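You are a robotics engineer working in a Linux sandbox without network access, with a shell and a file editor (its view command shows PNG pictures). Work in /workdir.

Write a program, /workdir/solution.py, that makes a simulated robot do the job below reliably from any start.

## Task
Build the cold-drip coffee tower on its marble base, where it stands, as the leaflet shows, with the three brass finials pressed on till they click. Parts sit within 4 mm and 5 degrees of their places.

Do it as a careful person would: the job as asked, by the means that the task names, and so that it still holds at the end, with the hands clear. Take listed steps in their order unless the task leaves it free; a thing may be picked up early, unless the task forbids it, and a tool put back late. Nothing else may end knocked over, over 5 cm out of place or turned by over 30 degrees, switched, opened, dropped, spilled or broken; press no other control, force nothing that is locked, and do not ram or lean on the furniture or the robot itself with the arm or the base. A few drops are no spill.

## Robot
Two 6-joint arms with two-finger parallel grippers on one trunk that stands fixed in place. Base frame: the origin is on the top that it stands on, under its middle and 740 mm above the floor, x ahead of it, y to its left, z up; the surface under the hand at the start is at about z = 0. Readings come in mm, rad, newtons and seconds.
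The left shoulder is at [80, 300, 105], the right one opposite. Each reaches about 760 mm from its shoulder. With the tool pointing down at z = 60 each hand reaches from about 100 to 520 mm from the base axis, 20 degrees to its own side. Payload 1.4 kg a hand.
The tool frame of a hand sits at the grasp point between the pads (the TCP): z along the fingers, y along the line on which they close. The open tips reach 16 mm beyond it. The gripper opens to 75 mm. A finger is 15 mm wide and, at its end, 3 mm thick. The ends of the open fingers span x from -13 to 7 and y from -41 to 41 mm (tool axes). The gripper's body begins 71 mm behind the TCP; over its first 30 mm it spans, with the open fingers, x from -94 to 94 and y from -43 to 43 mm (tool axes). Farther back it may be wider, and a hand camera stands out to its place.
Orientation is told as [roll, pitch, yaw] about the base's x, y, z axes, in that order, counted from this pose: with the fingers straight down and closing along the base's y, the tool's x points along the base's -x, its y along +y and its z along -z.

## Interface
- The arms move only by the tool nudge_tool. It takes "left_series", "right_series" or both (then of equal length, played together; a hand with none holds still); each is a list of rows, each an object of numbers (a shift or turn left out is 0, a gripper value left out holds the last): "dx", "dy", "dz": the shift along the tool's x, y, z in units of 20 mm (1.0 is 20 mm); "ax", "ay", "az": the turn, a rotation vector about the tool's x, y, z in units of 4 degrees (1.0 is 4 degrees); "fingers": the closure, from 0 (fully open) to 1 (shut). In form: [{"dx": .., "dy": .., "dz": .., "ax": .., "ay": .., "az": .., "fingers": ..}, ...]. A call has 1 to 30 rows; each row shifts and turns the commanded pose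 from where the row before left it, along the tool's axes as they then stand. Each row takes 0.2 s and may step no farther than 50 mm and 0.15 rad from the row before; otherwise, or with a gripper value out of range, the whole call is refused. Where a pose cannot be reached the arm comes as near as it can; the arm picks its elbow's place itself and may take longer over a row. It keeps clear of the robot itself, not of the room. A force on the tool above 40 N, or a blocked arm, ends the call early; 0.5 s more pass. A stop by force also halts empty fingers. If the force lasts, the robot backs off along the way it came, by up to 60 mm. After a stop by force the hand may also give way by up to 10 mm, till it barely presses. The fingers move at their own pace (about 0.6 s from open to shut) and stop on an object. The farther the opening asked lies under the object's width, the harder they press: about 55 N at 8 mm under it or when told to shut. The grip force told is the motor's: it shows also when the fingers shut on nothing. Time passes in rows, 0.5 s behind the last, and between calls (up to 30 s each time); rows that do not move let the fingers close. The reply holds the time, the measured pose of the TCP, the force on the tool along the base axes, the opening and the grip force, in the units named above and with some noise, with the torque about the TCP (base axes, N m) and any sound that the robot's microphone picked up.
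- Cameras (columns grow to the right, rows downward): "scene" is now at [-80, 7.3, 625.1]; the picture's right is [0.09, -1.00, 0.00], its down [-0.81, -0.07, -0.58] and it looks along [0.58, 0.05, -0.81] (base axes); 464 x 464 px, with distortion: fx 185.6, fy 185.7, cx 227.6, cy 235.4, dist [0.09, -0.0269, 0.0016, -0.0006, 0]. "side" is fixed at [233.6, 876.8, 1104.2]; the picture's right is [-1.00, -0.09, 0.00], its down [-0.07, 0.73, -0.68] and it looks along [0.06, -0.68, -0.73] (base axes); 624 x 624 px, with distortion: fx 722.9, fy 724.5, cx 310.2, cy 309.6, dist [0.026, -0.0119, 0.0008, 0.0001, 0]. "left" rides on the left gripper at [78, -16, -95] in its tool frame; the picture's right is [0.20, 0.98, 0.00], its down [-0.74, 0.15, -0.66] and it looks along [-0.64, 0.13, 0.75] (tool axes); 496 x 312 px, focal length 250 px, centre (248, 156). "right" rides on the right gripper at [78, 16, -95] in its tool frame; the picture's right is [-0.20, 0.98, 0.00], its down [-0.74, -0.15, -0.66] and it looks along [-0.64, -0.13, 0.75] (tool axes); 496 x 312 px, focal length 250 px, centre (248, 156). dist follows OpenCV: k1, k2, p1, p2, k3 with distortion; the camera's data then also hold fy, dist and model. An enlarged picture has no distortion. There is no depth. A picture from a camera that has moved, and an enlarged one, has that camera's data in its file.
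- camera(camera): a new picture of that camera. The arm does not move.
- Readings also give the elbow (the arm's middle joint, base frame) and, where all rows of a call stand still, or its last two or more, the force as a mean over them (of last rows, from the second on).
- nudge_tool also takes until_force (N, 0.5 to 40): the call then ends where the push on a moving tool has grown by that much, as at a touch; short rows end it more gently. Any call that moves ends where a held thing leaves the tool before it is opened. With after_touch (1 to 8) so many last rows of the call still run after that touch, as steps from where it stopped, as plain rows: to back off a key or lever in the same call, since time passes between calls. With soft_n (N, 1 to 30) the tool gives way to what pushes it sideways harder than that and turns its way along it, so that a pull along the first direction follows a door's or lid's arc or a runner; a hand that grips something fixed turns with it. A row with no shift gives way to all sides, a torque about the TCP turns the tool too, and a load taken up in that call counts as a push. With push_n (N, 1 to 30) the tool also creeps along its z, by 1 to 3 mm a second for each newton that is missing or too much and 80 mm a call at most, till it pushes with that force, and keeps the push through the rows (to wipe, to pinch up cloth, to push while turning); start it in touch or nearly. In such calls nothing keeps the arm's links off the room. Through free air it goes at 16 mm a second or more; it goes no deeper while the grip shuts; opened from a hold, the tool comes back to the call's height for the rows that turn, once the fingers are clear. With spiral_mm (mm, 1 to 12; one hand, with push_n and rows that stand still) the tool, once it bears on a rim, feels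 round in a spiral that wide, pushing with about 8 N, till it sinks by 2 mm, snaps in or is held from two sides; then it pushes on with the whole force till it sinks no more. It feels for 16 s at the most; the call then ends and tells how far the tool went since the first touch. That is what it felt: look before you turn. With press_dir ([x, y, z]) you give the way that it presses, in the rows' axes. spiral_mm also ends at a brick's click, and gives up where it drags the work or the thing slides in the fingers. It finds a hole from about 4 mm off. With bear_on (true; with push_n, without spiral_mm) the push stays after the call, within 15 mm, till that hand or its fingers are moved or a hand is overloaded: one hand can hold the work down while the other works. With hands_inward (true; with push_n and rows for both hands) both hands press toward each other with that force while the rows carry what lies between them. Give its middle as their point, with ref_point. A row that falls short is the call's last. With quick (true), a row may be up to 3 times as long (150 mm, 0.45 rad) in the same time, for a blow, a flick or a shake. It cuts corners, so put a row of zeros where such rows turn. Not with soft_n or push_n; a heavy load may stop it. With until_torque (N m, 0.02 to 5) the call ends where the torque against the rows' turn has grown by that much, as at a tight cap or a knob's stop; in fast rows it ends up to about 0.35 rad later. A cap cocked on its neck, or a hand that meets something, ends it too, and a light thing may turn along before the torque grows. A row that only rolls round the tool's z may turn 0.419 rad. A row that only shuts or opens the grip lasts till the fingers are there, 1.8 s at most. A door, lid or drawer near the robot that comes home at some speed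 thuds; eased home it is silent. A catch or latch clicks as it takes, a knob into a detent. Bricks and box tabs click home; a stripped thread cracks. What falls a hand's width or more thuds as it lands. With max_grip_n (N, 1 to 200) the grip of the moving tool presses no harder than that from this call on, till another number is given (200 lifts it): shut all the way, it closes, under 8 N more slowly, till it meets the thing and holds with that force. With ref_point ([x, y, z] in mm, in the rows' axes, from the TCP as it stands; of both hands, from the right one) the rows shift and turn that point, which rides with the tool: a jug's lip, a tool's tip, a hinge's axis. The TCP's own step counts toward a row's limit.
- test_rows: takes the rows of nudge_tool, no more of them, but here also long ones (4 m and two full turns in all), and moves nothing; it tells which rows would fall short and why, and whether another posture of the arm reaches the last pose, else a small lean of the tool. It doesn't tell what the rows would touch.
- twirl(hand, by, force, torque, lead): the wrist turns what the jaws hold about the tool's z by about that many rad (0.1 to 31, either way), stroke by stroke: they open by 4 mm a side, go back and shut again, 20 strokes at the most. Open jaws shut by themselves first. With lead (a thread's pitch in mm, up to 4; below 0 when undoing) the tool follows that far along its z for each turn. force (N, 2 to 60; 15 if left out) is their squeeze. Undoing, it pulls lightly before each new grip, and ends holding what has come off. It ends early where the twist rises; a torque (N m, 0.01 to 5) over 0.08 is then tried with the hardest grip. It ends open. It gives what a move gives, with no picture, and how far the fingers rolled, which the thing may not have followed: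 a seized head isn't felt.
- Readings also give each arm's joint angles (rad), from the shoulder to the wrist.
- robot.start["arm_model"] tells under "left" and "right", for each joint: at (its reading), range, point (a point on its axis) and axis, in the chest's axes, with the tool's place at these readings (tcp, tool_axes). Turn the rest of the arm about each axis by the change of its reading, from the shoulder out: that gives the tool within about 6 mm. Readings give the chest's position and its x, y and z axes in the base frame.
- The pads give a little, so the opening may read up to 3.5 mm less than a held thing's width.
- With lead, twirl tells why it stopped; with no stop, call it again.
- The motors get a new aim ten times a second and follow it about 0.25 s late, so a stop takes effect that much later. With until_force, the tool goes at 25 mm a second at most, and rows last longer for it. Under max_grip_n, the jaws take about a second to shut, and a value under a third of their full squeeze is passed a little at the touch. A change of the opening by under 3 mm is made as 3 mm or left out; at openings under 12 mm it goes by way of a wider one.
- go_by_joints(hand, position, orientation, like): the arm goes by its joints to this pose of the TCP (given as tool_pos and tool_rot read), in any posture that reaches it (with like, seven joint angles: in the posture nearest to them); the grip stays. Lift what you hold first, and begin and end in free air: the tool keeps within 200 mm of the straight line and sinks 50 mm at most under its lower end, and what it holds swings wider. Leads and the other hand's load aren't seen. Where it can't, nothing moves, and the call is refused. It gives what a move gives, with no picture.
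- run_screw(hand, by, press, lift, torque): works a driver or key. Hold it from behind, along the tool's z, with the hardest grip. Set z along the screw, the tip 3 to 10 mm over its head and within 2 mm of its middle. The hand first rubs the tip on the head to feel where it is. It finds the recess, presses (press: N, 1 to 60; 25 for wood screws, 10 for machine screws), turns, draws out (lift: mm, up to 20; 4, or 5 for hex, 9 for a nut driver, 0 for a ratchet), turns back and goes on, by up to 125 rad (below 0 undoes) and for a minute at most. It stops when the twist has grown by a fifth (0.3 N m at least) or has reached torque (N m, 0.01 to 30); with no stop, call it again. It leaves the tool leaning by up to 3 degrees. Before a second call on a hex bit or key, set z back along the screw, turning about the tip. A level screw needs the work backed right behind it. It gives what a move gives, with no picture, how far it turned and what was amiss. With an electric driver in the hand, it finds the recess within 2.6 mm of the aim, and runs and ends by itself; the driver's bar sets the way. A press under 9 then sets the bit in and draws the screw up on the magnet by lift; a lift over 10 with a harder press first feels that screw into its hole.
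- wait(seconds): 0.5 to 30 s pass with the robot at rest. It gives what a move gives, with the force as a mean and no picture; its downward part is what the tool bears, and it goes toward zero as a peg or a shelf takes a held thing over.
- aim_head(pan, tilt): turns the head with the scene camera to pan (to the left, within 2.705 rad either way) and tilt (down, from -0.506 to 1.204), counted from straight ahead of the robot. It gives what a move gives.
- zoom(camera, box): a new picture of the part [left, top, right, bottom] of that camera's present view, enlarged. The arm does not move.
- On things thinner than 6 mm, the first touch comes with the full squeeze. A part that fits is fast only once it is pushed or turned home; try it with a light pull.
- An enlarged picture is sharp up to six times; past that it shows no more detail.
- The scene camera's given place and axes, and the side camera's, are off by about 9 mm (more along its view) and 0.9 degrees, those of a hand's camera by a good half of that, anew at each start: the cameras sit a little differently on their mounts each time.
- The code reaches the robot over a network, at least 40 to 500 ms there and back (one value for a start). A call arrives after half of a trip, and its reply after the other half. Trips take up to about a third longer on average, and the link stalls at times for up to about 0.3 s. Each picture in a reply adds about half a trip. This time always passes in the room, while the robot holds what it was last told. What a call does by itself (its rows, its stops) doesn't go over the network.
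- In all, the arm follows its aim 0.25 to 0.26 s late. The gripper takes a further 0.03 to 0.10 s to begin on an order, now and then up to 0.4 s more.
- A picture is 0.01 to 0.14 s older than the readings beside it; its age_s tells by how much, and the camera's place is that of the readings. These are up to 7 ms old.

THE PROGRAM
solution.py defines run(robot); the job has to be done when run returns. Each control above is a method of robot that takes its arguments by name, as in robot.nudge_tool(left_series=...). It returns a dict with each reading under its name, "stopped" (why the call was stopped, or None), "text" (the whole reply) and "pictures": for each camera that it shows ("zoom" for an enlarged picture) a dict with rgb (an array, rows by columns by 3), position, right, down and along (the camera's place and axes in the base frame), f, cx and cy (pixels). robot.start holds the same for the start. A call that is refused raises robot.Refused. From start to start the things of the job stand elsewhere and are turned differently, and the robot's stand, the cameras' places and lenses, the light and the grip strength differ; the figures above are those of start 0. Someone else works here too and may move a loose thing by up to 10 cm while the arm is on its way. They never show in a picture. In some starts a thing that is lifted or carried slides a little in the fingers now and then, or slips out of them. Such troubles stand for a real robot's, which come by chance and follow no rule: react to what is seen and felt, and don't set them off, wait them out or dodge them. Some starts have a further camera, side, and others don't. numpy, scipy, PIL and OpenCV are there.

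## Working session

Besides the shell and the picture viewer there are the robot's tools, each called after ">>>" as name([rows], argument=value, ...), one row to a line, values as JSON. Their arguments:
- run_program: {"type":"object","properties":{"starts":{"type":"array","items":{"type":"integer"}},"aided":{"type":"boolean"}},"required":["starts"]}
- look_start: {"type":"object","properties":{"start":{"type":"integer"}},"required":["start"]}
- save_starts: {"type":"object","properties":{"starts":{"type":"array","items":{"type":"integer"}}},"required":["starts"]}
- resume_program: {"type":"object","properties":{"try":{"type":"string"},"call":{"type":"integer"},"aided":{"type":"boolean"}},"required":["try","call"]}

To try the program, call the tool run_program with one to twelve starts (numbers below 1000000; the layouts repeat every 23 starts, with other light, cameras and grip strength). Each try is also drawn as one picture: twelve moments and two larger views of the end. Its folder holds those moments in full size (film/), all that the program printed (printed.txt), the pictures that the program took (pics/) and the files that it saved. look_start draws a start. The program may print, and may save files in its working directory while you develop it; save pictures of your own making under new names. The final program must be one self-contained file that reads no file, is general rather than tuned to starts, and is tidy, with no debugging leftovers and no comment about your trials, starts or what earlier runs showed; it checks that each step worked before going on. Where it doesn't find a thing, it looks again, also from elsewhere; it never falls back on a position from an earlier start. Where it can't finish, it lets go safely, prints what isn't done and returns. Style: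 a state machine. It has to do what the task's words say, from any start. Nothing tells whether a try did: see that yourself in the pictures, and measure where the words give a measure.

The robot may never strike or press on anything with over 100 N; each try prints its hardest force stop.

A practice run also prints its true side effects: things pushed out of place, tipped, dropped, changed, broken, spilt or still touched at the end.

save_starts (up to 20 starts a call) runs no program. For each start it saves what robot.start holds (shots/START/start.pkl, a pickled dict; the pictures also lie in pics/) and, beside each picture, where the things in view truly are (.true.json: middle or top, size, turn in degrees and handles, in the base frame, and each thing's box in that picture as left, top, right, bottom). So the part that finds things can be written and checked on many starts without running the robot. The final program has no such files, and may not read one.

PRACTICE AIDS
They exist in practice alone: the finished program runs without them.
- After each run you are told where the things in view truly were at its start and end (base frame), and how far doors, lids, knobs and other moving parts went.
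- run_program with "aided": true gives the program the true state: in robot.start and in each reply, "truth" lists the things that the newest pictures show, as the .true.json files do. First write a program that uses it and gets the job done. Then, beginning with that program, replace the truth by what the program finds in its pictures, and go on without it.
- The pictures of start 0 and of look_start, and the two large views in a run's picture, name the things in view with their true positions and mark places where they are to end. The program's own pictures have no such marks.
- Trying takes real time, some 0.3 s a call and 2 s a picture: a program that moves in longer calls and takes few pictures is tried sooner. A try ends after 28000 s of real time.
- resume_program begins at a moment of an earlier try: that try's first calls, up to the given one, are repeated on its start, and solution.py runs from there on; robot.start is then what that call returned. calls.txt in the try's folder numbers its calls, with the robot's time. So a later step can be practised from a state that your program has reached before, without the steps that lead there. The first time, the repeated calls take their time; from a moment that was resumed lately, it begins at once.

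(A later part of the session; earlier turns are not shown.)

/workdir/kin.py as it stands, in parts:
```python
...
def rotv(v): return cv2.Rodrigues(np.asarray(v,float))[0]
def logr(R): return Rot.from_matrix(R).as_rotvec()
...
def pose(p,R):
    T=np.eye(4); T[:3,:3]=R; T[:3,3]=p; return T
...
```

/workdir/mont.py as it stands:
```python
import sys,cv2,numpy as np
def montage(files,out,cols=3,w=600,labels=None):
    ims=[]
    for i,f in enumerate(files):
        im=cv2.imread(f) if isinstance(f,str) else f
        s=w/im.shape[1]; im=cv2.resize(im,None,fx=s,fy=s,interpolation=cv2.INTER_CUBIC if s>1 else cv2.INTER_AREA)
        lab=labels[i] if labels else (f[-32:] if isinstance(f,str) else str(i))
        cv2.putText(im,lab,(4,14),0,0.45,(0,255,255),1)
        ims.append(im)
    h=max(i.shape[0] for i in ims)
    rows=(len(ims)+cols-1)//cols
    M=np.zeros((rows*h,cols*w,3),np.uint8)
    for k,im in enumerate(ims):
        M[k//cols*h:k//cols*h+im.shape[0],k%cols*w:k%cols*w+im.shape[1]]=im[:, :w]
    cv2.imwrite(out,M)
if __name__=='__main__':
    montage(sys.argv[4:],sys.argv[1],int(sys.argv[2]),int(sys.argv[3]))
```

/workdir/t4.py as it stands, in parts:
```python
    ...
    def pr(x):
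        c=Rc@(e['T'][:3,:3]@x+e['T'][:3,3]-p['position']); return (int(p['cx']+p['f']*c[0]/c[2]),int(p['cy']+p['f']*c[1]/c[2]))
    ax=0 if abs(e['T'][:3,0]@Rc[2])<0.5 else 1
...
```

View /workdir/v/a.png

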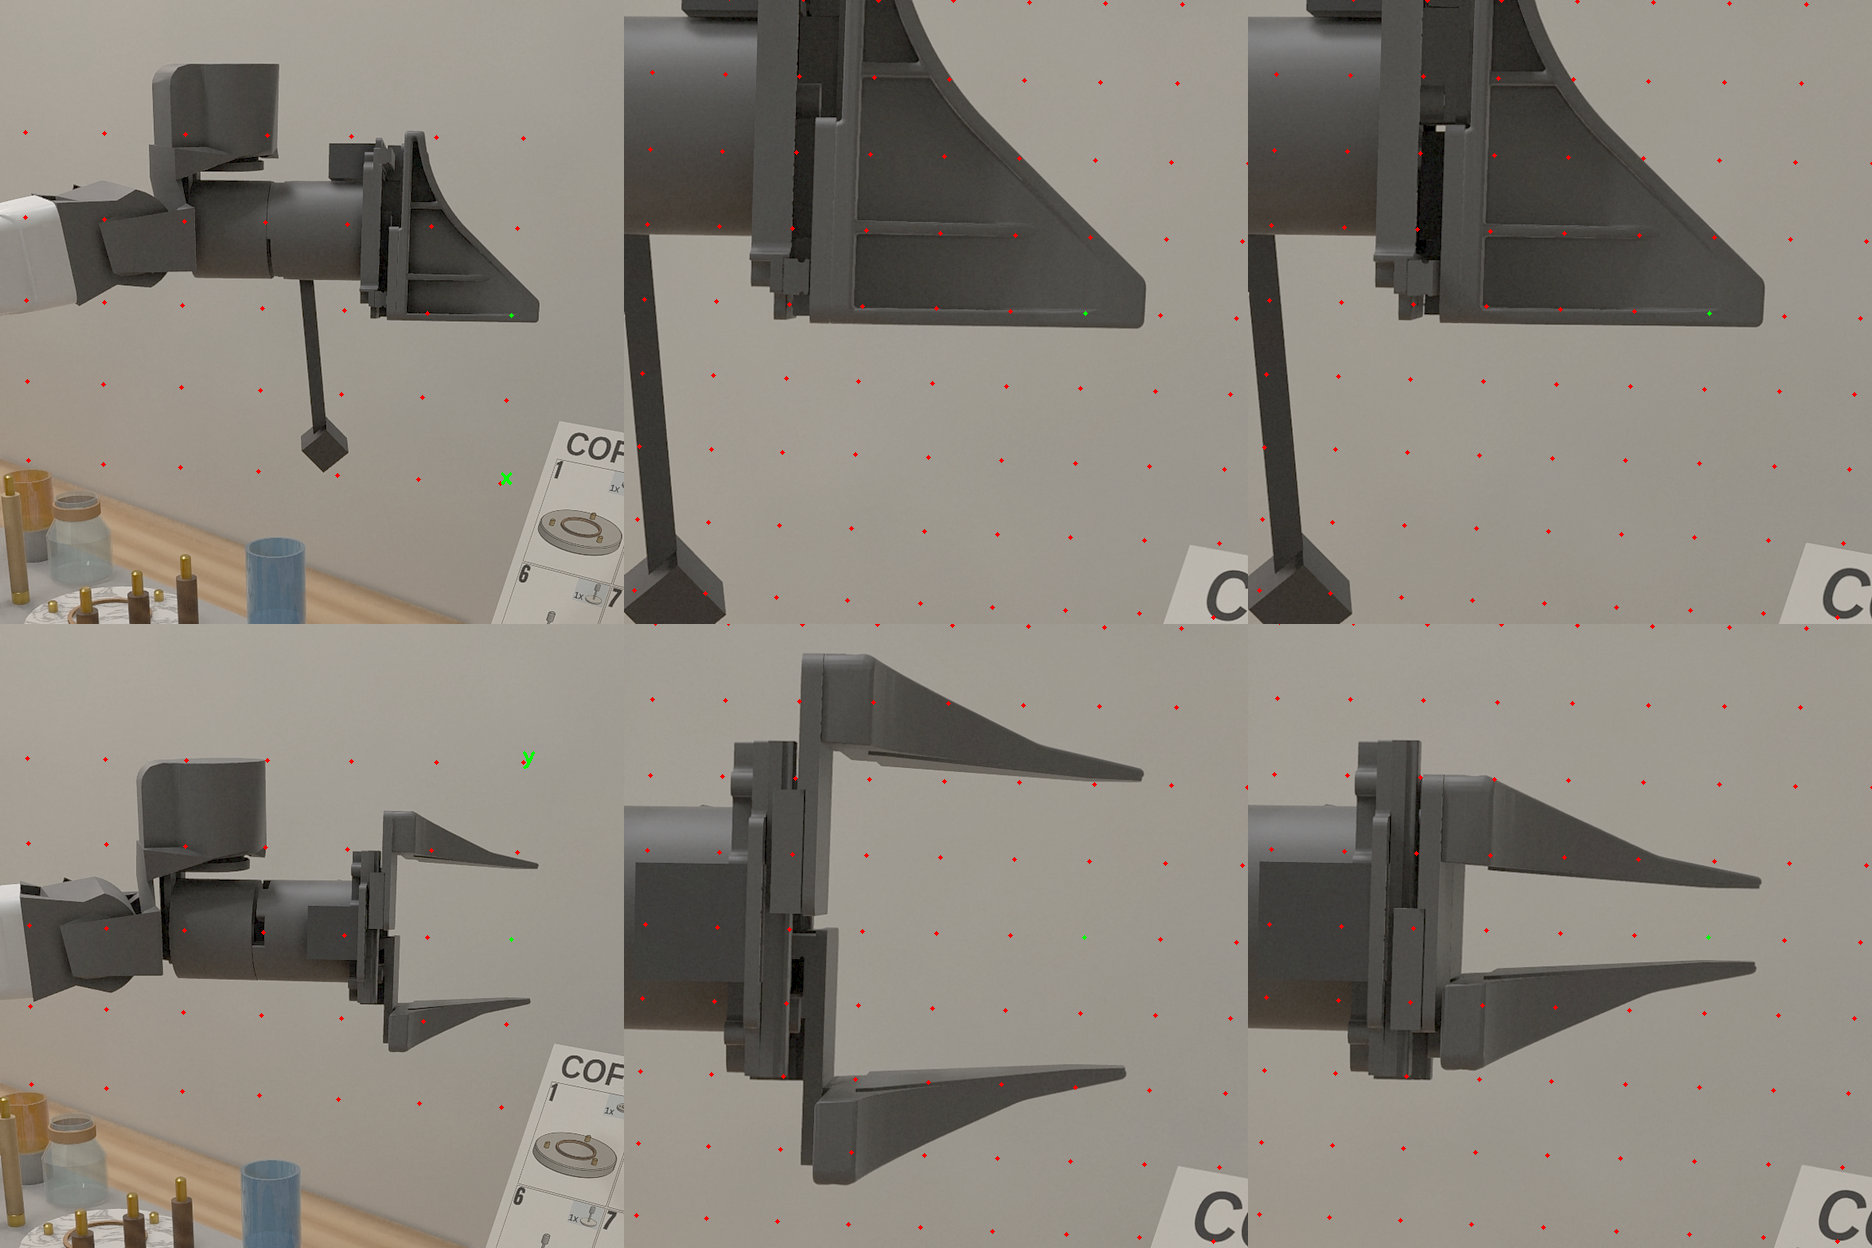

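```bash
cd /workdir
cat > vis.py <<'E'
from kin import *
def unit(v):
    v=np.asarray(v,float); return v/np.maximum(np.linalg.norm(v,axis=-1,keepdims=True),1e-12)
def apply(T,P): return P@T[:3,:3].T+T[:3,3]
def inv(T): return pose(-T[:3,:3].T@T[:3,3],T[:3,:3].T)

class Lathe:
    """A solid of revolution; its profile (radius, height) runs from the foot outward, up and back in."""
    def __init__(self,profile,at=(0,0),marks=(),clear=False,solid=True,skip=()):
        self.profile=np.array(profile,float); self.at=np.array([at[0],at[1],0.]); self.marks=marks; self.clear=clear; self.solid=solid and not clear; self.skip=skip
        self.update()
    def update(self):
        p=self.profile; d=np.diff(p,axis=0); self.length=np.hypot(*d.T)
        self.normal=np.c_[d[:,1],-d[:,0]]/self.length[:,None]
        n=self.normal; mid=np.vstack([n[:1],(n[:-1]+n[1:])/(1+np.sum(n[:-1]*n[1:],1))[:,None].clip(0.5),n[-1:]])
        self.core=p-0.25*mid; self.core[:,0]=np.where(p[:,0]>0,self.core[:,0],0)
        self.centre=self.at+[0,0,(p[:,1].min()+p[:,1].max())/2]; self.reach=math.hypot(p[:,0].max(),np.ptp(p[:,1])/2)
    def edges(self,eye,gap):
        e=eye-self.at; rho=math.hypot(e[0],e[1])+1e-9; phi=math.atan2(e[1],e[0]); p,n=self.profile,self.normal
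        out=[]
        for i in range(len(n)):
            (r0,z0),(r1,z1)=p[i],p[i+1]
            if abs(n[i,0])>0.05 and (n[i,0]>0 or self.clear) and i+0.5 not in self.skip:
                c=(n[i,0]*r0+n[i,1]*(z0-e[2]))/(n[i,0]*rho)
                m=int(self.length[i]/gap+0.5)
                if abs(c)<1 and m:
                    s=(np.arange(m)+0.5)/m
                    for a in (phi+math.acos(c),phi-math.acos(c)):
                        u=np.array([math.cos(a),math.sin(a),0]); A=r0*u+[0,0,z0]; D=(r1-r0)*u+[0,0,z1-z0]
                        out.append(np.c_[A+s[:,None]*D,np.tile(unit(D),(m,1)),i+s])
            if i and r0>0 and i not in self.skip:
                m=max(8,int(2*math.pi*r0/gap)); a=(np.arange(m)+0.5)*2*math.pi/m
                front=[n[k,0]*(rho*np.cos(a)-r0)+n[k,1]*(e[2]-z0)>0 for k in (i-1,i)]
                convex=n[i-1,0]*n[i,1]-n[i-1,1]*n[i,0]>1e-3; sharp=n[i-1]@n[i]<0.55 or i in self.marks
                keep=(front[0]!=front[1])&convex|front[0]&front[1]&sharp
                if self.clear and sharp: keep[:]=True
                a=a[keep]+phi; c,s=np.cos(a),np.sin(a); o=np.zeros_like(a)
                out.append(np.c_[r0*c,r0*s,o+z0,-s,c,o,o+i])
        out=np.vstack(out) if out else np.zeros((0,7))
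        out[:,:3]+=self.at
        return out
    def hides(self,eye,P):
        hit=np.zeros(len(P),bool); D=P-eye; o=self.centre-eye
        t=np.clip(D@o/np.sum(D*D,1),0,1); near=np.linalg.norm(D*t[:,None]-o,axis=1)<self.reach
        if not near.any(): return hit
        D=D[near][:,None,:]; e=eye-self.at; r0,z0=self.core[:-1].T; dr,dz=np.diff(self.core,axis=0).T
        dz=np.where(np.abs(dz)<1e-3,1e-3,dz); k=dr/dz; re=r0+k*(e[2]-z0); rd=k*D[...,2]
        a=D[...,0]**2+D[...,1]**2-rd*rd; b=e[0]*D[...,0]+e[1]*D[...,1]-re*rd; c=e[0]**2+e[1]**2-re*re
        with np.errstate(invalid='ignore',divide='ignore'):
            root=np.sqrt(b*b-a*c); h=np.zeros(a.shape,bool)
            for t in ((-b+root)/a,(-b-root)/a):
                s=(e[2]+t*D[...,2]-z0)/dz; h|=(t>0)&(t<1)&(s>=0)&(s<=1)
            flat=np.abs(dz)<0.3
            t=(z0+dz/2-e[2])/D[...,2]; s=(np.hypot(e[0]+t*D[...,0],e[1]+t*D[...,1])-r0)/dr
            h=np.where(flat,(t>0)&(t<1)&(s>=0)&(s<=1),h)
        hit[near]=h.any(1); return hit

class Wire:
    """Straight edges that hide nothing."""
    solid=False
    def __init__(self,points): self.points=np.array(points,float)
    def edges(self,eye,gap):
        out=[]
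        for i,(A,B) in enumerate(zip(self.points[:-1],self.points[1:])):
            m=max(1,int(np.linalg.norm(B-A)/gap)); s=(np.arange(m)+0.5)/m
            out.append(np.c_[A+s[:,None]*(B-A),np.tile(unit(B-A),(m,1)),i+s])
        return np.vstack(out)

class Body:
    def __init__(self,name,shape,T): self.name=name; self.shape=shape; self.T=np.array(T,float)

class View:
    def __init__(self,pic):
        rgb=pic['rgb'].astype(np.float32); self.rgb=pic['rgb']
        self.img=cv2.GaussianBlur(rgb@np.array([[.33,.34,.33],[.7,0,-.7],[-.5,1,-.5]],np.float32).T,(0,0),0.7)
        self.h,self.w=rgb.shape[:2]; self.f=pic['f']; self.c=np.array([pic['cx'],pic['cy']])-0.5
        R=np.array([pic['right'],pic['down'],pic['along']]).T; U,_,V=np.linalg.svd(R)
        self.read=pose(pic['position'],U@V); self.T=self.read.copy(); self.mask=np.zeros((self.h,self.w),bool)
    def project(self,P):
        c=(P-self.T[:3,3])@self.T[:3,:3]; z=np.maximum(c[...,2],1.)
        return self.c+self.f*c[...,:2]/z[...,None],c[...,2]
    def inside(self,u,z,pad=3):
        ok=(z>15)&(u[:,0]>pad)&(u[:,0]<self.w-1-pad)&(u[:,1]>pad)&(u[:,1]<self.h-1-pad)
        ok[ok]=~self.mask[np.rint(u[ok,1]).astype(int),np.rint(u[ok,0]).astype(int)]; return ok
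    def outline(self,bodies,hiders,px=5):
        eye=self.T[:3,3]; rows=[]
        for b,body in enumerate(bodies):
            e=apply(inv(body.T),eye)
            for l,part in enumerate(body.shape):
                dist=np.linalg.norm(e-part.centre) if isinstance(part,Lathe) else np.linalg.norm(e)*2
                E=part.edges(e,px*max(dist,60)/self.f)
                P=apply(body.T,E[:,:3]); ok=self.inside(*self.project(P))
                rows.append(np.c_[P,E[:,3:6]@body.T[:3,:3].T,E[:,6],np.full(len(P),l),np.full(len(P),b)][ok])
        rows=np.vstack(rows)
        for body in hiders:
            Ti=inv(body.T)
            for part in body.shape:
                if part.solid and len(rows): rows=rows[~part.hides(apply(Ti,eye),apply(Ti,rows[:,:3]))]
        return rows
    def normals(self,rows):
        u,z=self.project(rows[:,:3]); t=unit(self.project(rows[:,:3]+0.05*rows[:,3:6])[0]-u)
        return u,np.c_[-t[:,1],t[:,0]],z
    def flow(self,P):
        """Pixels moved per mm of motion of the points: (n, 2, 3)."""
        R=self.T[:3,:3]; c=(P-self.T[:3,3])@R; z=c[:,2:3]
        return self.f/z[:,:,None]*(R.T[None,:2]-(c[:,:2]/z)[:,:,None]*R.T[None,2:3])
    def slopes(self,u,n,reach):
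        s=np.arange(-reach-1,reach+2,dtype=np.float32); t=np.c_[n[:,1],-n[:,0]]; prof=0
        for k in (-1.5,0,1.5):
            g=((u+k*t)[:,None,:]+s[None,:,None]*n[:,None,:]).astype(np.float32)
            prof=prof+cv2.remap(self.img,g,None,cv2.INTER_LINEAR,borderMode=cv2.BORDER_REPLICATE)/3
        return np.linalg.norm(prof[:,2:]-prof[:,:-2],axis=2)/2
    def peaks(self,u,n,reach):
        g=self.slopes(u,n,reach+1); a,b,c=g[:,:-2],g[:,1:-1],g[:,2:]
        top=(b>a)&(b>=c); off=np.arange(-reach,reach+1)+np.where(top,(a-c)/np.minimum(2*(a-2*b+c),-1e-6),0)
        return off,np.where(top,b*b/(b*b+9.),0)*np.sqrt(np.minimum(b,25)/25)
    def edge_maps(self,blur):
        gx=cv2.Sobel(self.img,cv2.CV_32F,1,0,scale=1/8); gy=cv2.Sobel(self.img,cv2.CV_32F,0,1,scale=1/8); maps=[]
        for a in np.arange(8)*math.pi/8:
            along=np.linalg.norm(math.cos(a)*gx+math.sin(a)*gy,axis=2); across=np.linalg.norm(math.cos(a)*gy-math.sin(a)*gx,axis=2)
            g=np.maximum(along-1.5*across,0); g=g*g/(g*g+6.); g=cv2.GaussianBlur(g,(0,0),blur)
            maps.append(np.where(self.mask,0,g-cv2.GaussianBlur(g,(0,0),3*blur+3)))
        return np.pad(np.array(maps),((0,0),(1,1),(1,1)))
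def lookup(maps,n,u):
    o=np.rint(np.arctan2(n[...,1],n[...,0])*8/math.pi).astype(int)%8
    x=np.clip(np.rint(u[...,0]).astype(int)+1,0,maps.shape[2]-1); y=np.clip(np.rint(u[...,1]).astype(int)+1,0,maps.shape[1]-1)
    return maps[o,y,x]
def twist(T,x):
    """Shift a pose by x[:3] and turn it by x[3:] about its own origin (world axes)."""
    return pose(T[:3,3]+x[:3],rotv(x[3:6])@T[:3,:3])
def between(A,B): return np.r_[B[:3,3]-A[:3,3],logr(B[:3,:3]@A[:3,:3].T)]
def motion(P,o):
    """Motion of points per twist about o: (n, 3, 6)."""
    d=P-o; M=np.zeros((len(P),3,6)); M[:,:,:3]=np.eye(3)
    M[:,0,4],M[:,0,5],M[:,1,3],M[:,1,5],M[:,2,3],M[:,2,4]=d[:,2],-d[:,1],-d[:,2],d[:,0],d[:,1],-d[:,0]
    return M
def match(off,strength,pred,sigma):
    w=strength*np.exp(-0.5*((off-pred[:,None])/np.reshape(sigma,(-1,1)))**2); tot=w.sum(1)
    return (w*off).sum(1)/np.maximum(tot,1e-9),tot/(tot+0.12)
E
cat > dev.py <<'E'
from vis import *
from mont import montage
np.set_printoptions(suppress=True,linewidth=170,precision=3)
def at(x,y,z,yaw=0): return pose([x,y,z],rotv([0,0,yaw]))
def overlay(v,rows,scale=2,flip=True,col=(0,255,0),gain=0.7,im=None):
    if im is None: im=cv2.resize((255*(v.rgb[:,:,::-1]/255)**gain).astype(np.uint8),None,fx=scale,fy=scale,interpolation=cv2.INTER_CUBIC)
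    u,_=v.project(rows[:,:3])
    for p in (u+0.5)*scale-0.5: cv2.circle(im,(int(p[0]*16),int(p[1]*16)),12,col,-1,cv2.LINE_AA,4)
    return im[::-1,::-1].copy() if flip else im
def dark_mask(v,side):
    g=cv2.GaussianBlur(v.rgb.astype(np.float32),(0,0),1.5)
    yy,xx=np.mgrid[:v.h,:v.w]; X=(xx-v.c[0])/v.f*250.3+248; Y=(yy-v.c[1])/v.f*250.3+156
    if side=='right': X=496-X
    m=np.zeros((312,496),np.uint8)
    for poly in ([(150,88),(200,88),(175,312),(0,312),(0,210)],[(300,115),(345,115),(470,312),(280,312)],[(0,250),(496,240),(496,312),(0,312)]): cv2.fillPoly(m,[np.array(poly)],1)
    v.mask=cv2.remap(m,X.astype(np.float32),Y.astype(np.float32),cv2.INTER_NEAREST)>0
def coarse(v,bodies,hiders,rad=0.12):
    for blur,rr in ((2.0,rad),):
        rows=v.outline(bodies,hiders,7); maps=v.edge_maps(blur); u,n,z=v.normals(rows)
        J=-v.flow(rows[:,:3])@motion(rows[:,:3],v.T[:3,3]); R=v.T[:3,:3]
        g=np.arange(-rr,rr,blur*1.2/v.f); best=(-1e9,None)
        for roll in (-0.04,-0.02,0,0.02,0.04):
            W=np.array([[a,b,roll] for a in g for b in g])@R.T
            s=lookup(maps,n[None],u[None]+np.einsum('nij,kj->kni',J[:,:,3:],W)).sum(1)
            if s.max()>best[0]: best=(s.max(),W[s.argmax()])
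        v.T=twist(v.T,np.r_[0,0,0,best[1]])
def fitcam(v,bodies,hiders,sig=(5,4,3,2,1.5,1.2,1,1),prior=(10,0.05)):
    for s in sig:
        rows=v.outline(bodies,hiders); u,n,z=v.normals(rows); off,st=v.peaks(u,n,int(3*s+1))
        J=-np.einsum('ni,nij->nj',n,v.flow(rows[:,:3])@motion(rows[:,:3],v.T[:3,3])); x=np.zeros(6)
        for _ in range(4):
            m,w=match(off,st,J@x,s); H=J.T@(J*w[:,None])+np.diag([prior[0]**-2]*3+[prior[1]**-2]*3)*s*s
            x=np.linalg.solve(H,J.T@(w*m))
        v.T=twist(v.T,x)
    return rows,w,m-J@x,H
def post(h): return [Lathe([(0,0),(8.3,0),(9,.7),(9,9),(9,h-22),(4.5,h-22),(4.5,h-1.5),(3,h),(0,h)],marks=(3,))]
SH=dict(long=post(141),short=post(126),
 base=[Lathe([(0,0),(81,0),(81,15),(80,16),(0,16)],marks=(2,)),Lathe([(37,16),(41,16),(41,20),(37,20),(37,16.01)])]+[Lathe([(0,16),(4.5,16),(4.5,26.5),(3,28),(0,28)],at=(62*math.cos(a),62*math.sin(a))) for a in (0,2.0944,4.18879)],
 shelf=[Lathe([(23,0),(75,0),(75,10),(23,10),(23,0.01)])])
def scene(O=(360,0)):
    x,y=O
    B=[Body('base',SH['base'],at(x,y,8))]+[Body('long',SH['long'],at(x+d,y+142,8)) for d in (-52,2,56)]+[Body('short',SH['short'],at(x+d,y-142,8)) for d in (-52,2,56)]
    return B+[Body('shelf',SH['shelf'],at(x,y+d,20)) for d in (272,-272)]
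E
cat > t5.py <<'E'
from dev import *
st,L=pickle.load(open(f'runs/007_start12/log.pkl','rb'))
E=[e for e in L if e['tag']=='calz']; B=scene(); ims=[]
for e in [E[i] for i in (2,14,24,34)]:
    v=View(e['pic']); dark_mask(v,e['side']); t=time.time(); coarse(v,B,B); t1=time.time(); rows,w,r,H=fitcam(v,B,B)
    x=between(v.read,v.T); print(x[:3],np.degrees(x[3:]),w.mean(),t1-t,time.time()-t1); ims.append(overlay(v,rows))
montage(ims,'v/a.png',2,992)
E
python3 t5.py
```

```text
[ -5.258  -6.326 -13.887] [-0.065 -2.853  1.628] 0.5151746761070068 0.9336655139923096 0.30686020851135254
[-2.088 -4.343 -7.035] [ 0.725 -1.788  2.167] 0.5331197439484345 0.816950798034668 0.1556382179260254
[ 5.025  0.324 -3.019] [-1.599  2.     0.431] 0.5075626513683171 0.3430593013763428 0.1607053279876709
[ 4.069  0.889 -2.093] [-1.267  2.078  0.655] 0.6117191999818841 0.5224168300628662 0.15960192680358887
```

View /workdir/v/a.png

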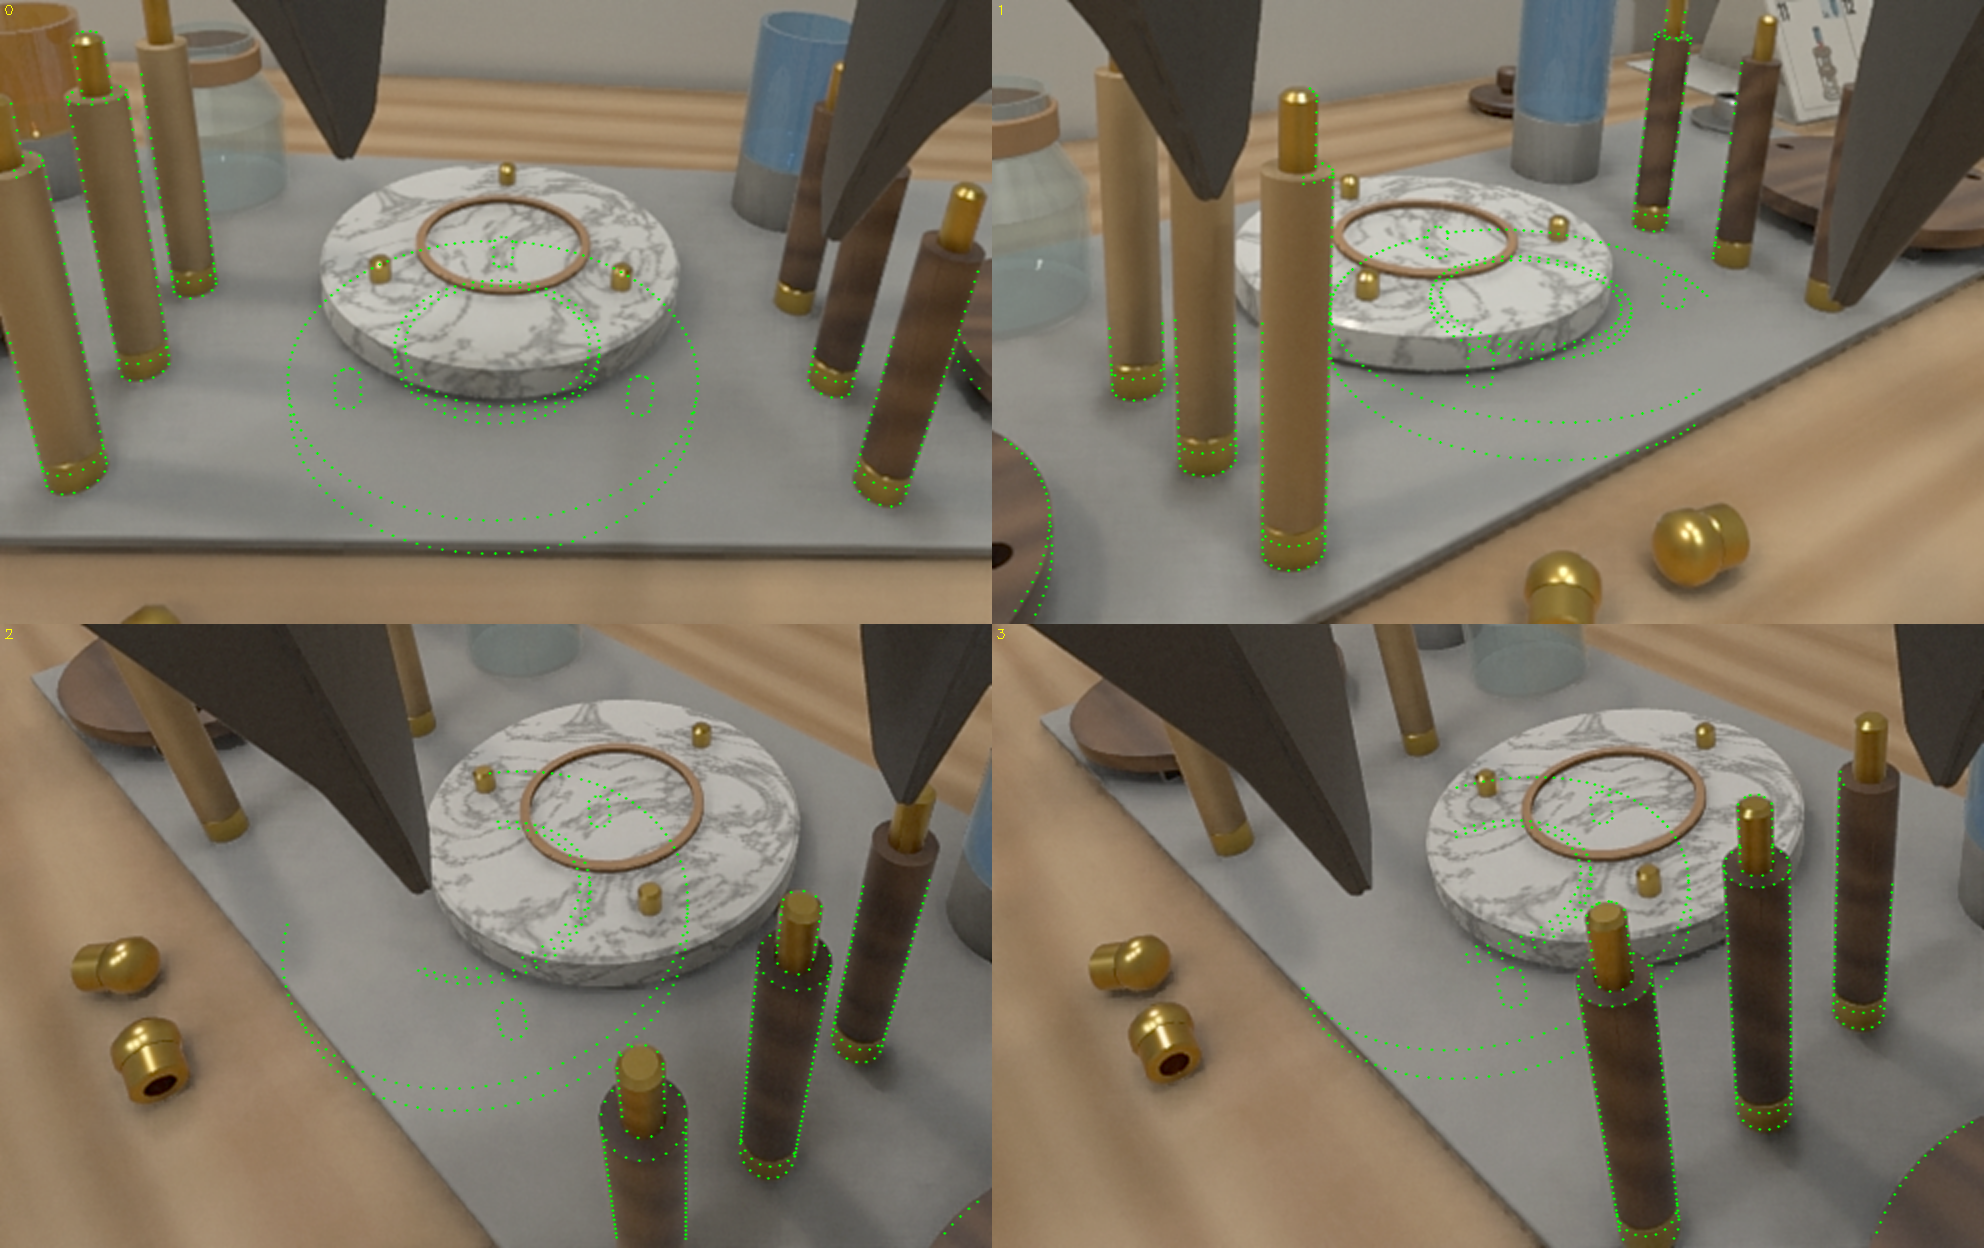

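```bash
cd /workdir; cat > ba.py <<'E'
from dev import *
def params_rows(B,rows):
    out=[]
    for b in np.unique(rows[:,8]).astype(int):
        for l in np.unique(rows[rows[:,8]==b,7]).astype(int):
            k=np.where((rows[:,8]==b)&(rows[:,7]==l))[0]; part=B[b].shape[l]; P=apply(inv(B[b].T),rows[k,:3])
            if isinstance(part,Lathe): P=P-part.at; out.append((b,l,k,rows[k,6],np.arctan2(P[:,1],P[:,0])))
            else: out.append((b,l,k,rows[k,6],None))
    return out
def points(B,pr,n):
    P=np.zeros((n,3))
    for b,l,k,s,a in pr:
        part=B[b].shape[l]
        if a is None: Q=np.stack([np.interp(s,np.arange(len(part.points)),part.points[:,i]) for i in range(3)],1)
        else:
            i=np.arange(len(part.profile)); r=np.interp(s,i,part.profile[:,0]); Q=part.at+np.c_[r*np.cos(a),r*np.sin(a),np.interp(s,i,part.profile[:,1])]
        P[k]=apply(B[b].T,Q)
    return P
def adjust(views,build,p,free,sigs=(3,2,1.5,1,1),cam=(10,0.05),pw=3.):
    for s in sigs:
        B=build(p); Bs=[build({**p,k:p[k]+0.01}) for k in free]; data=[]
        for v in views:
            rows=v.outline(B,B); u,n,z=v.normals(rows); off,st=v.peaks(u,n,int(3*s+1)); nf=np.einsum('ni,nij->nj',n,v.flow(rows[:,:3]))
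            pr=params_rows(B,rows); P0=points(B,pr,len(rows))
            Jp=np.stack([np.sum(nf*(points(b,pr,len(rows))-P0),1)/0.01 for b in Bs],1)
            data.append((-np.einsum('nj,njk->nk',nf,motion(rows[:,:3],v.T[:3,3])),Jp,off,st,np.clip(v.f/z/1.5,0.4,1)))
        xp=np.zeros(len(free)); xs=[np.zeros(6) for v in views]
        for it in range(4):
            H=np.eye(len(free))/pw**2; g=np.zeros(len(free)); keep=[]
            for (Jc,Jp,off,st,wt),x in zip(data,xs):
                m,w=match(off,st,Jc@x+Jp@xp,s); w=w*wt**2
                A=np.linalg.inv(Jc.T@(Jc*w[:,None])+np.diag([cam[0]**-2]*3+[cam[1]**-2]*3)); Bm=Jc.T@(Jp*w[:,None]); a=Jc.T@(w*m)
                H+=Jp.T@(Jp*w[:,None])-Bm.T@A@Bm; g+=Jp.T@(w*m)-Bm.T@A@a; keep.append((A,Bm,a))
            xp=np.linalg.solve(H,g); xs=[A@(a-Bm@xp) for A,Bm,a in keep]
        for v,x in zip(views,xs): v.T=twist(v.T,x)
        for k,d in zip(free,xp): p[k]+=d
    sd=np.sqrt(np.diag(np.linalg.inv(H)))
    print(' '.join(f'{k}={p[k]:.2f}({e:.2f})' for k,e in zip(free,sd)))
E
cat > t6.py <<'E'
from ba import *
p=dict(bx=420,by=0,byaw=0,br=81,bh=16,bc=1,ri=37,ro=41,rh=4,pR=62,pr=4.5,ph=12,pc=1.5,r=9,fr=9,fh=11,hl=141,hs=126,sl=119,ss=104,tr=4.5,tc=1.5,sr=75,si=23,sh=10,hr=5,hR=62,x0=280,x1=560,y0=-380,y1=380,bz=8)
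def build(p):
    g=type('G',(),p)
    post=lambda h,s:[Lathe([(0,0),(g.fr-.7,0),(g.fr,.7),(g.fr,g.fh),(g.r,g.fh+.2),(g.r,s),(g.tr,s),(g.tr,h-g.tc),(g.tr-g.tc,h),(0,h)],marks=(3,),skip=(4,))]
    base=[Lathe([(0,0),(g.br,0),(g.br,g.bh-g.bc),(g.br-g.bc,g.bh),(0,g.bh)],marks=(2,)),Lathe([(g.ri,g.bh),(g.ro,g.bh),(g.ro,g.bh+g.rh),(g.ri,g.bh+g.rh),(g.ri,g.bh+.01)])]
    base+=[Lathe([(0,g.bh),(g.pr,g.bh),(g.pr,g.bh+g.ph-g.pc),(g.pr-g.pc,g.bh+g.ph),(0,g.bh+g.ph)],at=(g.pR*math.cos(a),g.pR*math.sin(a))) for a in (0,2.0944,4.18879)]
    shelf=[Lathe([(g.si,0),(g.sr,0),(g.sr,g.sh),(g.si,g.sh),(g.si,0.01)])]+[Lathe([(g.hr+1,g.sh),(g.hr,g.sh),(g.hr,g.sh-1)],at=(g.hR*math.cos(a),g.hR*math.sin(a)),solid=False) for a in (0,2.0944,4.18879)]
    x,y=360,0; lo,sh=post(g.hl,g.sl),post(g.hs,g.ss)
    B=[Body('base',base,at(g.bx,g.by,g.bz,g.byaw/100))]+[Body('long',lo,at(x+d,y+142,8)) for d in (-52,2,56)]+[Body('short',sh,at(x+d,y-142,8)) for d in (-52,2,56)]
    return B+[Body('shelf',shelf,at(x,y+d,20)) for d in (272,-272)]+[Body('mat',[Wire([(g.x0,g.y0,8),(g.x0,g.y1,8),(g.x1,g.y1,8),(g.x1,g.y0,8),(g.x0,g.y0,8)])],at(0,0,0))]
if __name__=='__main__':
    views=[]; B=build(p)
    for run in ('007_start12','007_start2','007_start5'):
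        st,L=pickle.load(open(f'runs/{run}/log.pkl','rb'))
        for e in L:
            if e['tag']!='calz': continue
            v=View(e['pic']); v.e=e; v.run=run; dark_mask(v,e['side']); coarse(v,B[:9],B,0.14); rows,w,r,H=fitcam(v,B[:9],B); v.w=w.mean()
            views.append(v)
    print(np.array([v.w for v in views]))
    good=[v for v in views if v.w>0.55]
    adjust(good[::2],lambda p:build(p)[:9],p,[k for k in p if k not in('hl','hs','bz','x0','x1','y0','y1')])
    pickle.dump((p,[(v.run,v.e,v.T,v.w) for v in views]),open('ba1.pkl','wb'))
    B=build(p); montage([overlay(v,v.outline(B,B)) for v in good[::2][1:40:20]],'v/a.png',2,992)
E
time python3 t6.py
```

```text
[0.683 0.653 0.683 0.652 0.684 0.649 0.649 0.696 0.635 0.52  0.68  0.691 0.638 0.508 0.685 0.561 0.707 0.62  0.649 0.714 0.623 0.639 0.694 0.657 0.658 0.609 0.692 0.671
 0.643 0.641 0.727 0.524 0.663 0.715 0.694 0.695 0.791 0.589 0.686 0.749 0.652 0.69  0.595 0.605 0.688 0.651 0.678 0.58  0.574 0.661 0.66  0.65  0.554 0.566 0.659 0.664
 0.611 0.516 0.688 0.554 0.577 0.573 0.668 0.702 0.557 0.669 0.676 0.639 0.664 0.591 0.673 0.678 0.63  0.655 0.734 0.714 0.659 0.675 0.685 0.715 0.671 0.785 0.704 0.55
 0.738 0.632 0.664 0.621 0.637 0.646 0.645 0.644 0.654 0.665 0.596 0.699 0.582 0.684 0.689 0.685 0.68  0.634 0.558 0.56  0.712 0.453 0.631 0.686 0.51  0.603 0.694 0.683
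 0.648 0.63  0.699 0.672 0.664 0.629 0.78  0.739 0.667 0.687 0.715 0.739 0.687 0.731 0.682 0.586 0.673 0.647 0.67  0.622]Traceback (most recent call last):
  File "/workdir/t6.py", line 22, in <module>
    adjust(good[::2],lambda p:build(p)[:9],p,[k for k in p if k not in('hl','hs','bz','x0','x1','y0','y1')])
    ~~~~~~^^^^^^^^^^^^^^^^^^^^^^^^^^^^^^^^^^^^^^^^^^^^^^^^^^^^^^^^^^^^^^^^^^^^^^^^^^^^^^^^^^^^^^^^^^^^^^^^^^
  File "/workdir/ba.py", line 23, in adjust
    rows=v.outline(B,B); u,n,z=v.normals(rows); off,st=v.peaks(u,n,int(3*s+1)); nf=np.einsum('ni,nij->nj',n,v.flow(rows[:,:3]))
                                                       ~~~~~~~^^^^^^^^^^^^^^^^
  File "/workdir/vis.py", line 114, in peaks
    g=self.slopes(u,n,reach+1); a,b,c=g[:,:-2],g[:,1:-1],g[:,2:]
  File "/workdir/vis.py", line 111, in slopes
    prof=prof+cv2.remap(self.img,g,None,cv2.INTER_LINEAR,borderMode=cv2.BORDER_REPLICATE)/3
              ~~~~~~~~~^^^^^^^^^^^^^^^^^^^^^^^^^^^^^^^^^^^^^^^^^^^^^^^^^^^^^^^^^^^^^^^^^^
cv2.error: OpenCV(4.12.0) /io/opencv/modules/imgproc/src/imgwarp.cpp:1703: error: (-215:Assertion failed) !_map1.empty() in function 'remap'


real	1m49.964s
user	1m38.110s
sys	0m3.598s
```

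View /workdir/v/a.png

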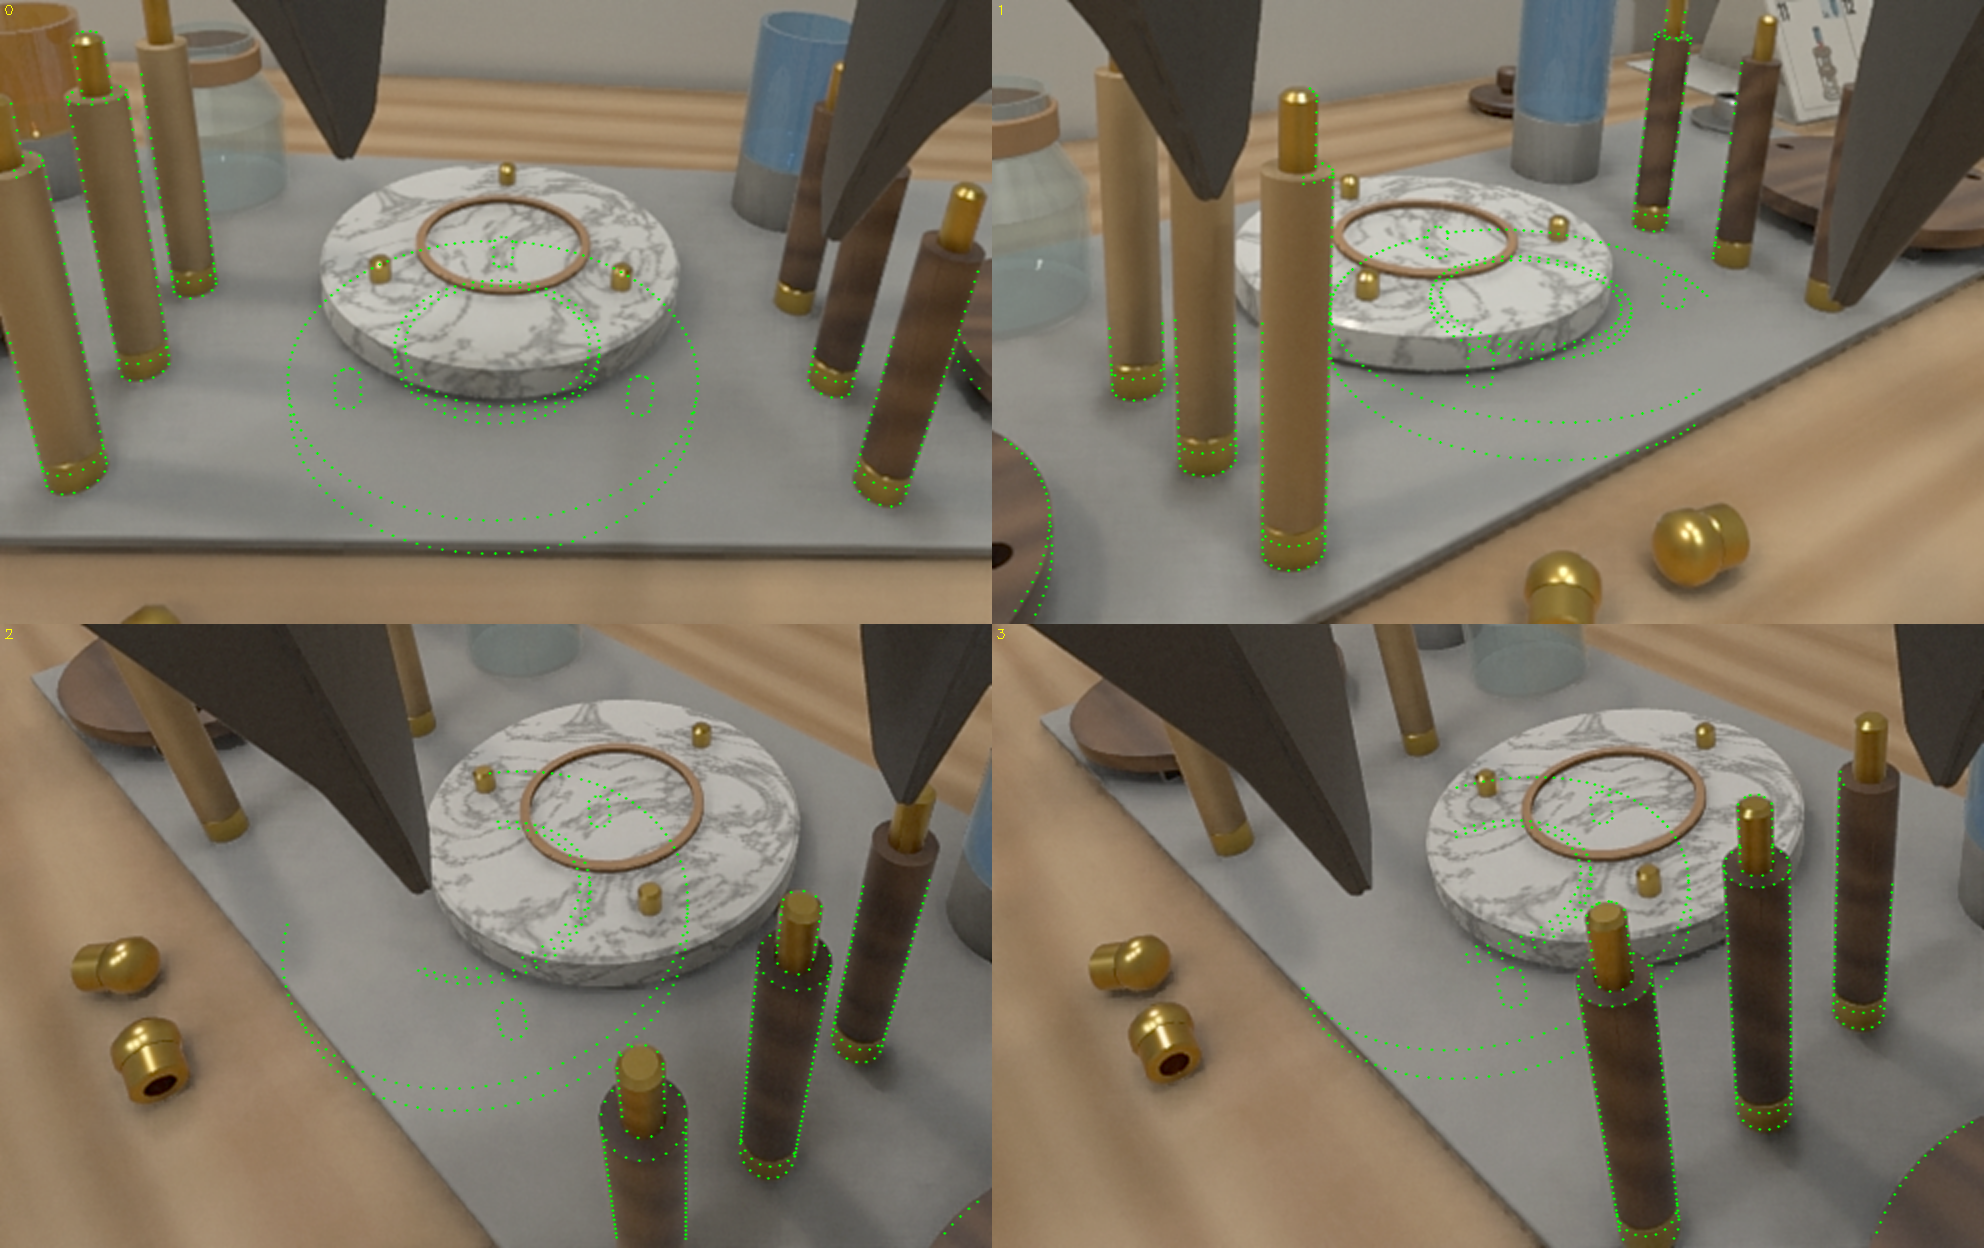

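```bash
cd /workdir; cat > t7.py <<'E'
from t6 import *
import os
B=build(p)
if not os.path.exists('ba0.pkl'):
    out=[]
    for run in ('007_start12','007_start2','007_start5'):
        st,L=pickle.load(open(f'runs/{run}/log.pkl','rb'))
        for e in L:
            if e['tag']!='calz': continue
            v=View(e['pic']); dark_mask(v,e['side']); coarse(v,B[:9],B,0.14); rows,w,r,H=fitcam(v,B[1:9],B); out.append((run,e,v.T,w.mean()))
    pickle.dump(out,open('ba0.pkl','wb'))
def load(data):
    views=[]
    for run,e,T,w in data:
        v=View(e['pic']); dark_mask(v,e['side']); v.T=T; v.w=w; v.e=e; v.run=run; views.append(v)
    return views
if __name__=='__main__':
    views=[v for v in load(pickle.load(open('ba0.pkl','rb'))) if v.w>0.62]
    print(len(views))
    adjust(views[::3],lambda p:build(p)[:9],p,['bx','by','byaw','br','bh','pR'],sigs=(6,4,3),cam=(1,0.003))
    adjust(views[::3],lambda p:build(p)[:9],p,['bx','by','byaw','br','bh','pR','ri','ro','rh','ph','fh','sl','ss'],sigs=(3,2,2),cam=(3,0.01))
    adjust(views,lambda p:build(p)[:9],p,[k for k in p if k not in('hl','hs','bz','x0','x1','y0','y1','tc','pc','bc')],sigs=(1.5,1,1),cam=(3,0.01))
    pickle.dump((p,[(v.run,v.e,v.T,v.w) for v in views]),open('ba1.pkl','wb'))
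    B=build(p); montage([overlay(v,v.outline(B,B)) for v in views[1:40:20]],'v/a.png',2,992)
E
time python3 t7.py
```

```text
103Traceback (most recent call last):
  File "/workdir/t7.py", line 20, in <module>
    adjust(views[::3],lambda p:build(p)[:9],p,['bx','by','byaw','br','bh','pR'],sigs=(6,4,3),cam=(1,0.003))
    ~~~~~~^^^^^^^^^^^^^^^^^^^^^^^^^^^^^^^^^^^^^^^^^^^^^^^^^^^^^^^^^^^^^^^^^^^^^^^^^^^^^^^^^^^^^^^^^^^^^^^^^
  File "/workdir/ba.py", line 23, in adjust
    rows=v.outline(B,B); u,n,z=v.normals(rows); off,st=v.peaks(u,n,int(3*s+1)); nf=np.einsum('ni,nij->nj',n,v.flow(rows[:,:3]))
                                                       ~~~~~~~^^^^^^^^^^^^^^^^
  File "/workdir/vis.py", line 114, in peaks
    g=self.slopes(u,n,reach+1); a,b,c=g[:,:-2],g[:,1:-1],g[:,2:]
  File "/workdir/vis.py", line 111, in slopes
    prof=prof+cv2.remap(self.img,g,None,cv2.INTER_LINEAR,borderMode=cv2.BORDER_REPLICATE)/3
              ~~~~~~~~~^^^^^^^^^^^^^^^^^^^^^^^^^^^^^^^^^^^^^^^^^^^^^^^^^^^^^^^^^^^^^^^^^^
cv2.error: OpenCV(4.12.0) /io/opencv/modules/imgproc/src/imgwarp.cpp:1703: error: (-215:Assertion failed) !_map1.empty() in function 'remap'


real	1m49.946s
user	1m34.366s
sys	0m4.220s
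```

```bash
cd /workdir; cat > t8.py <<'E'
from t7 import *
views=[v for v in load(pickle.load(open('ba0.pkl','rb'))) if v.w>0.62]
print([len(v.outline(B[:9],B[:9])) for v in views[::3]])
print([np.linalg.norm(between(v.read,v.T)[:3]).round() for v in views[::3]])
E
python3 t8.py
```

```text
[0, 0, 0, 0, 0, 0, 0, 0, 0, 0, 0, 0, 0, 0, 0, 0, 0, 0, 0, 0, 0, 0, 0, 0, 0, 0, 0, 0, 0, 0, 0, 0, 0, 0, 0]
[np.float64(7.0), np.float64(11.0), np.float64(12.0), np.float64(14.0), np.float64(10.0), np.float64(11.0), np.float64(10.0), np.float64(9.0), np.float64(10.0), np.float64(49.0), np.float64(6.0), np.float64(5.0), np.float64(10.0), np.float64(15.0), np.float64(21.0), np.float64(28.0), np.float64(9.0), np.float64(9.0), np.float64(7.0), np.float64(7.0), np.float64(38.0), np.float64(18.0), np.float64(8.0), np.float64(12.0), np.float64(10.0), np.float64(10.0), np.float64(10.0), np.float64(9.0), np.float64(18.0), np.float64(10.0), np.float64(15.0), np.float64(14.0), np.float64(16.0), np.float64(14.0), np.float64(16.0)]
```

```bash
cd /workdir; sed -i 's/v\.w=w;/v.wt=w;/; s/v\.w>0.62/v.wt>0.62 and np.linalg.norm(between(v.read,v.T)[:3])<22/; s/v\.T,v\.w)/v.T,v.wt)/' t7.py; time python3 t7.py
```

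```text
98
bx=430.41(0.05) by=0.34(0.03) byaw=0.26(0.11) br=83.97(0.03) bh=17.81(0.04) pR=62.13(0.06)
bx=430.41(0.05) by=0.16(0.03) byaw=0.09(0.11) br=84.53(0.03) bh=18.82(0.05) pR=61.92(0.07) ri=37.11(0.05) ro=40.98(0.04) rh=1.67(0.05) ph=10.11(0.11) fh=13.46(0.07) sl=120.16(0.06) ss=104.85(0.07)
bx=429.95(0.03) by=-0.03(0.02) byaw=0.01(0.06) br=85.10(0.02) bh=19.55(0.03) ri=35.85(0.03) ro=41.86(0.02) rh=2.29(0.03) pR=61.94(0.04) pr=4.43(0.03) ph=11.34(0.07) r=9.30(0.01) fr=9.11(0.02) fh=14.07(0.05) sl=120.10(0.04) ss=105.04(0.04) tr=4.74(0.01) sr=75.89(0.04) si=22.14(0.20) sh=9.88(0.07) hr=5.40(0.10) hR=61.96(0.15)
real	0m17.070s
user	0m16.410s
sys	0m0.629s
```

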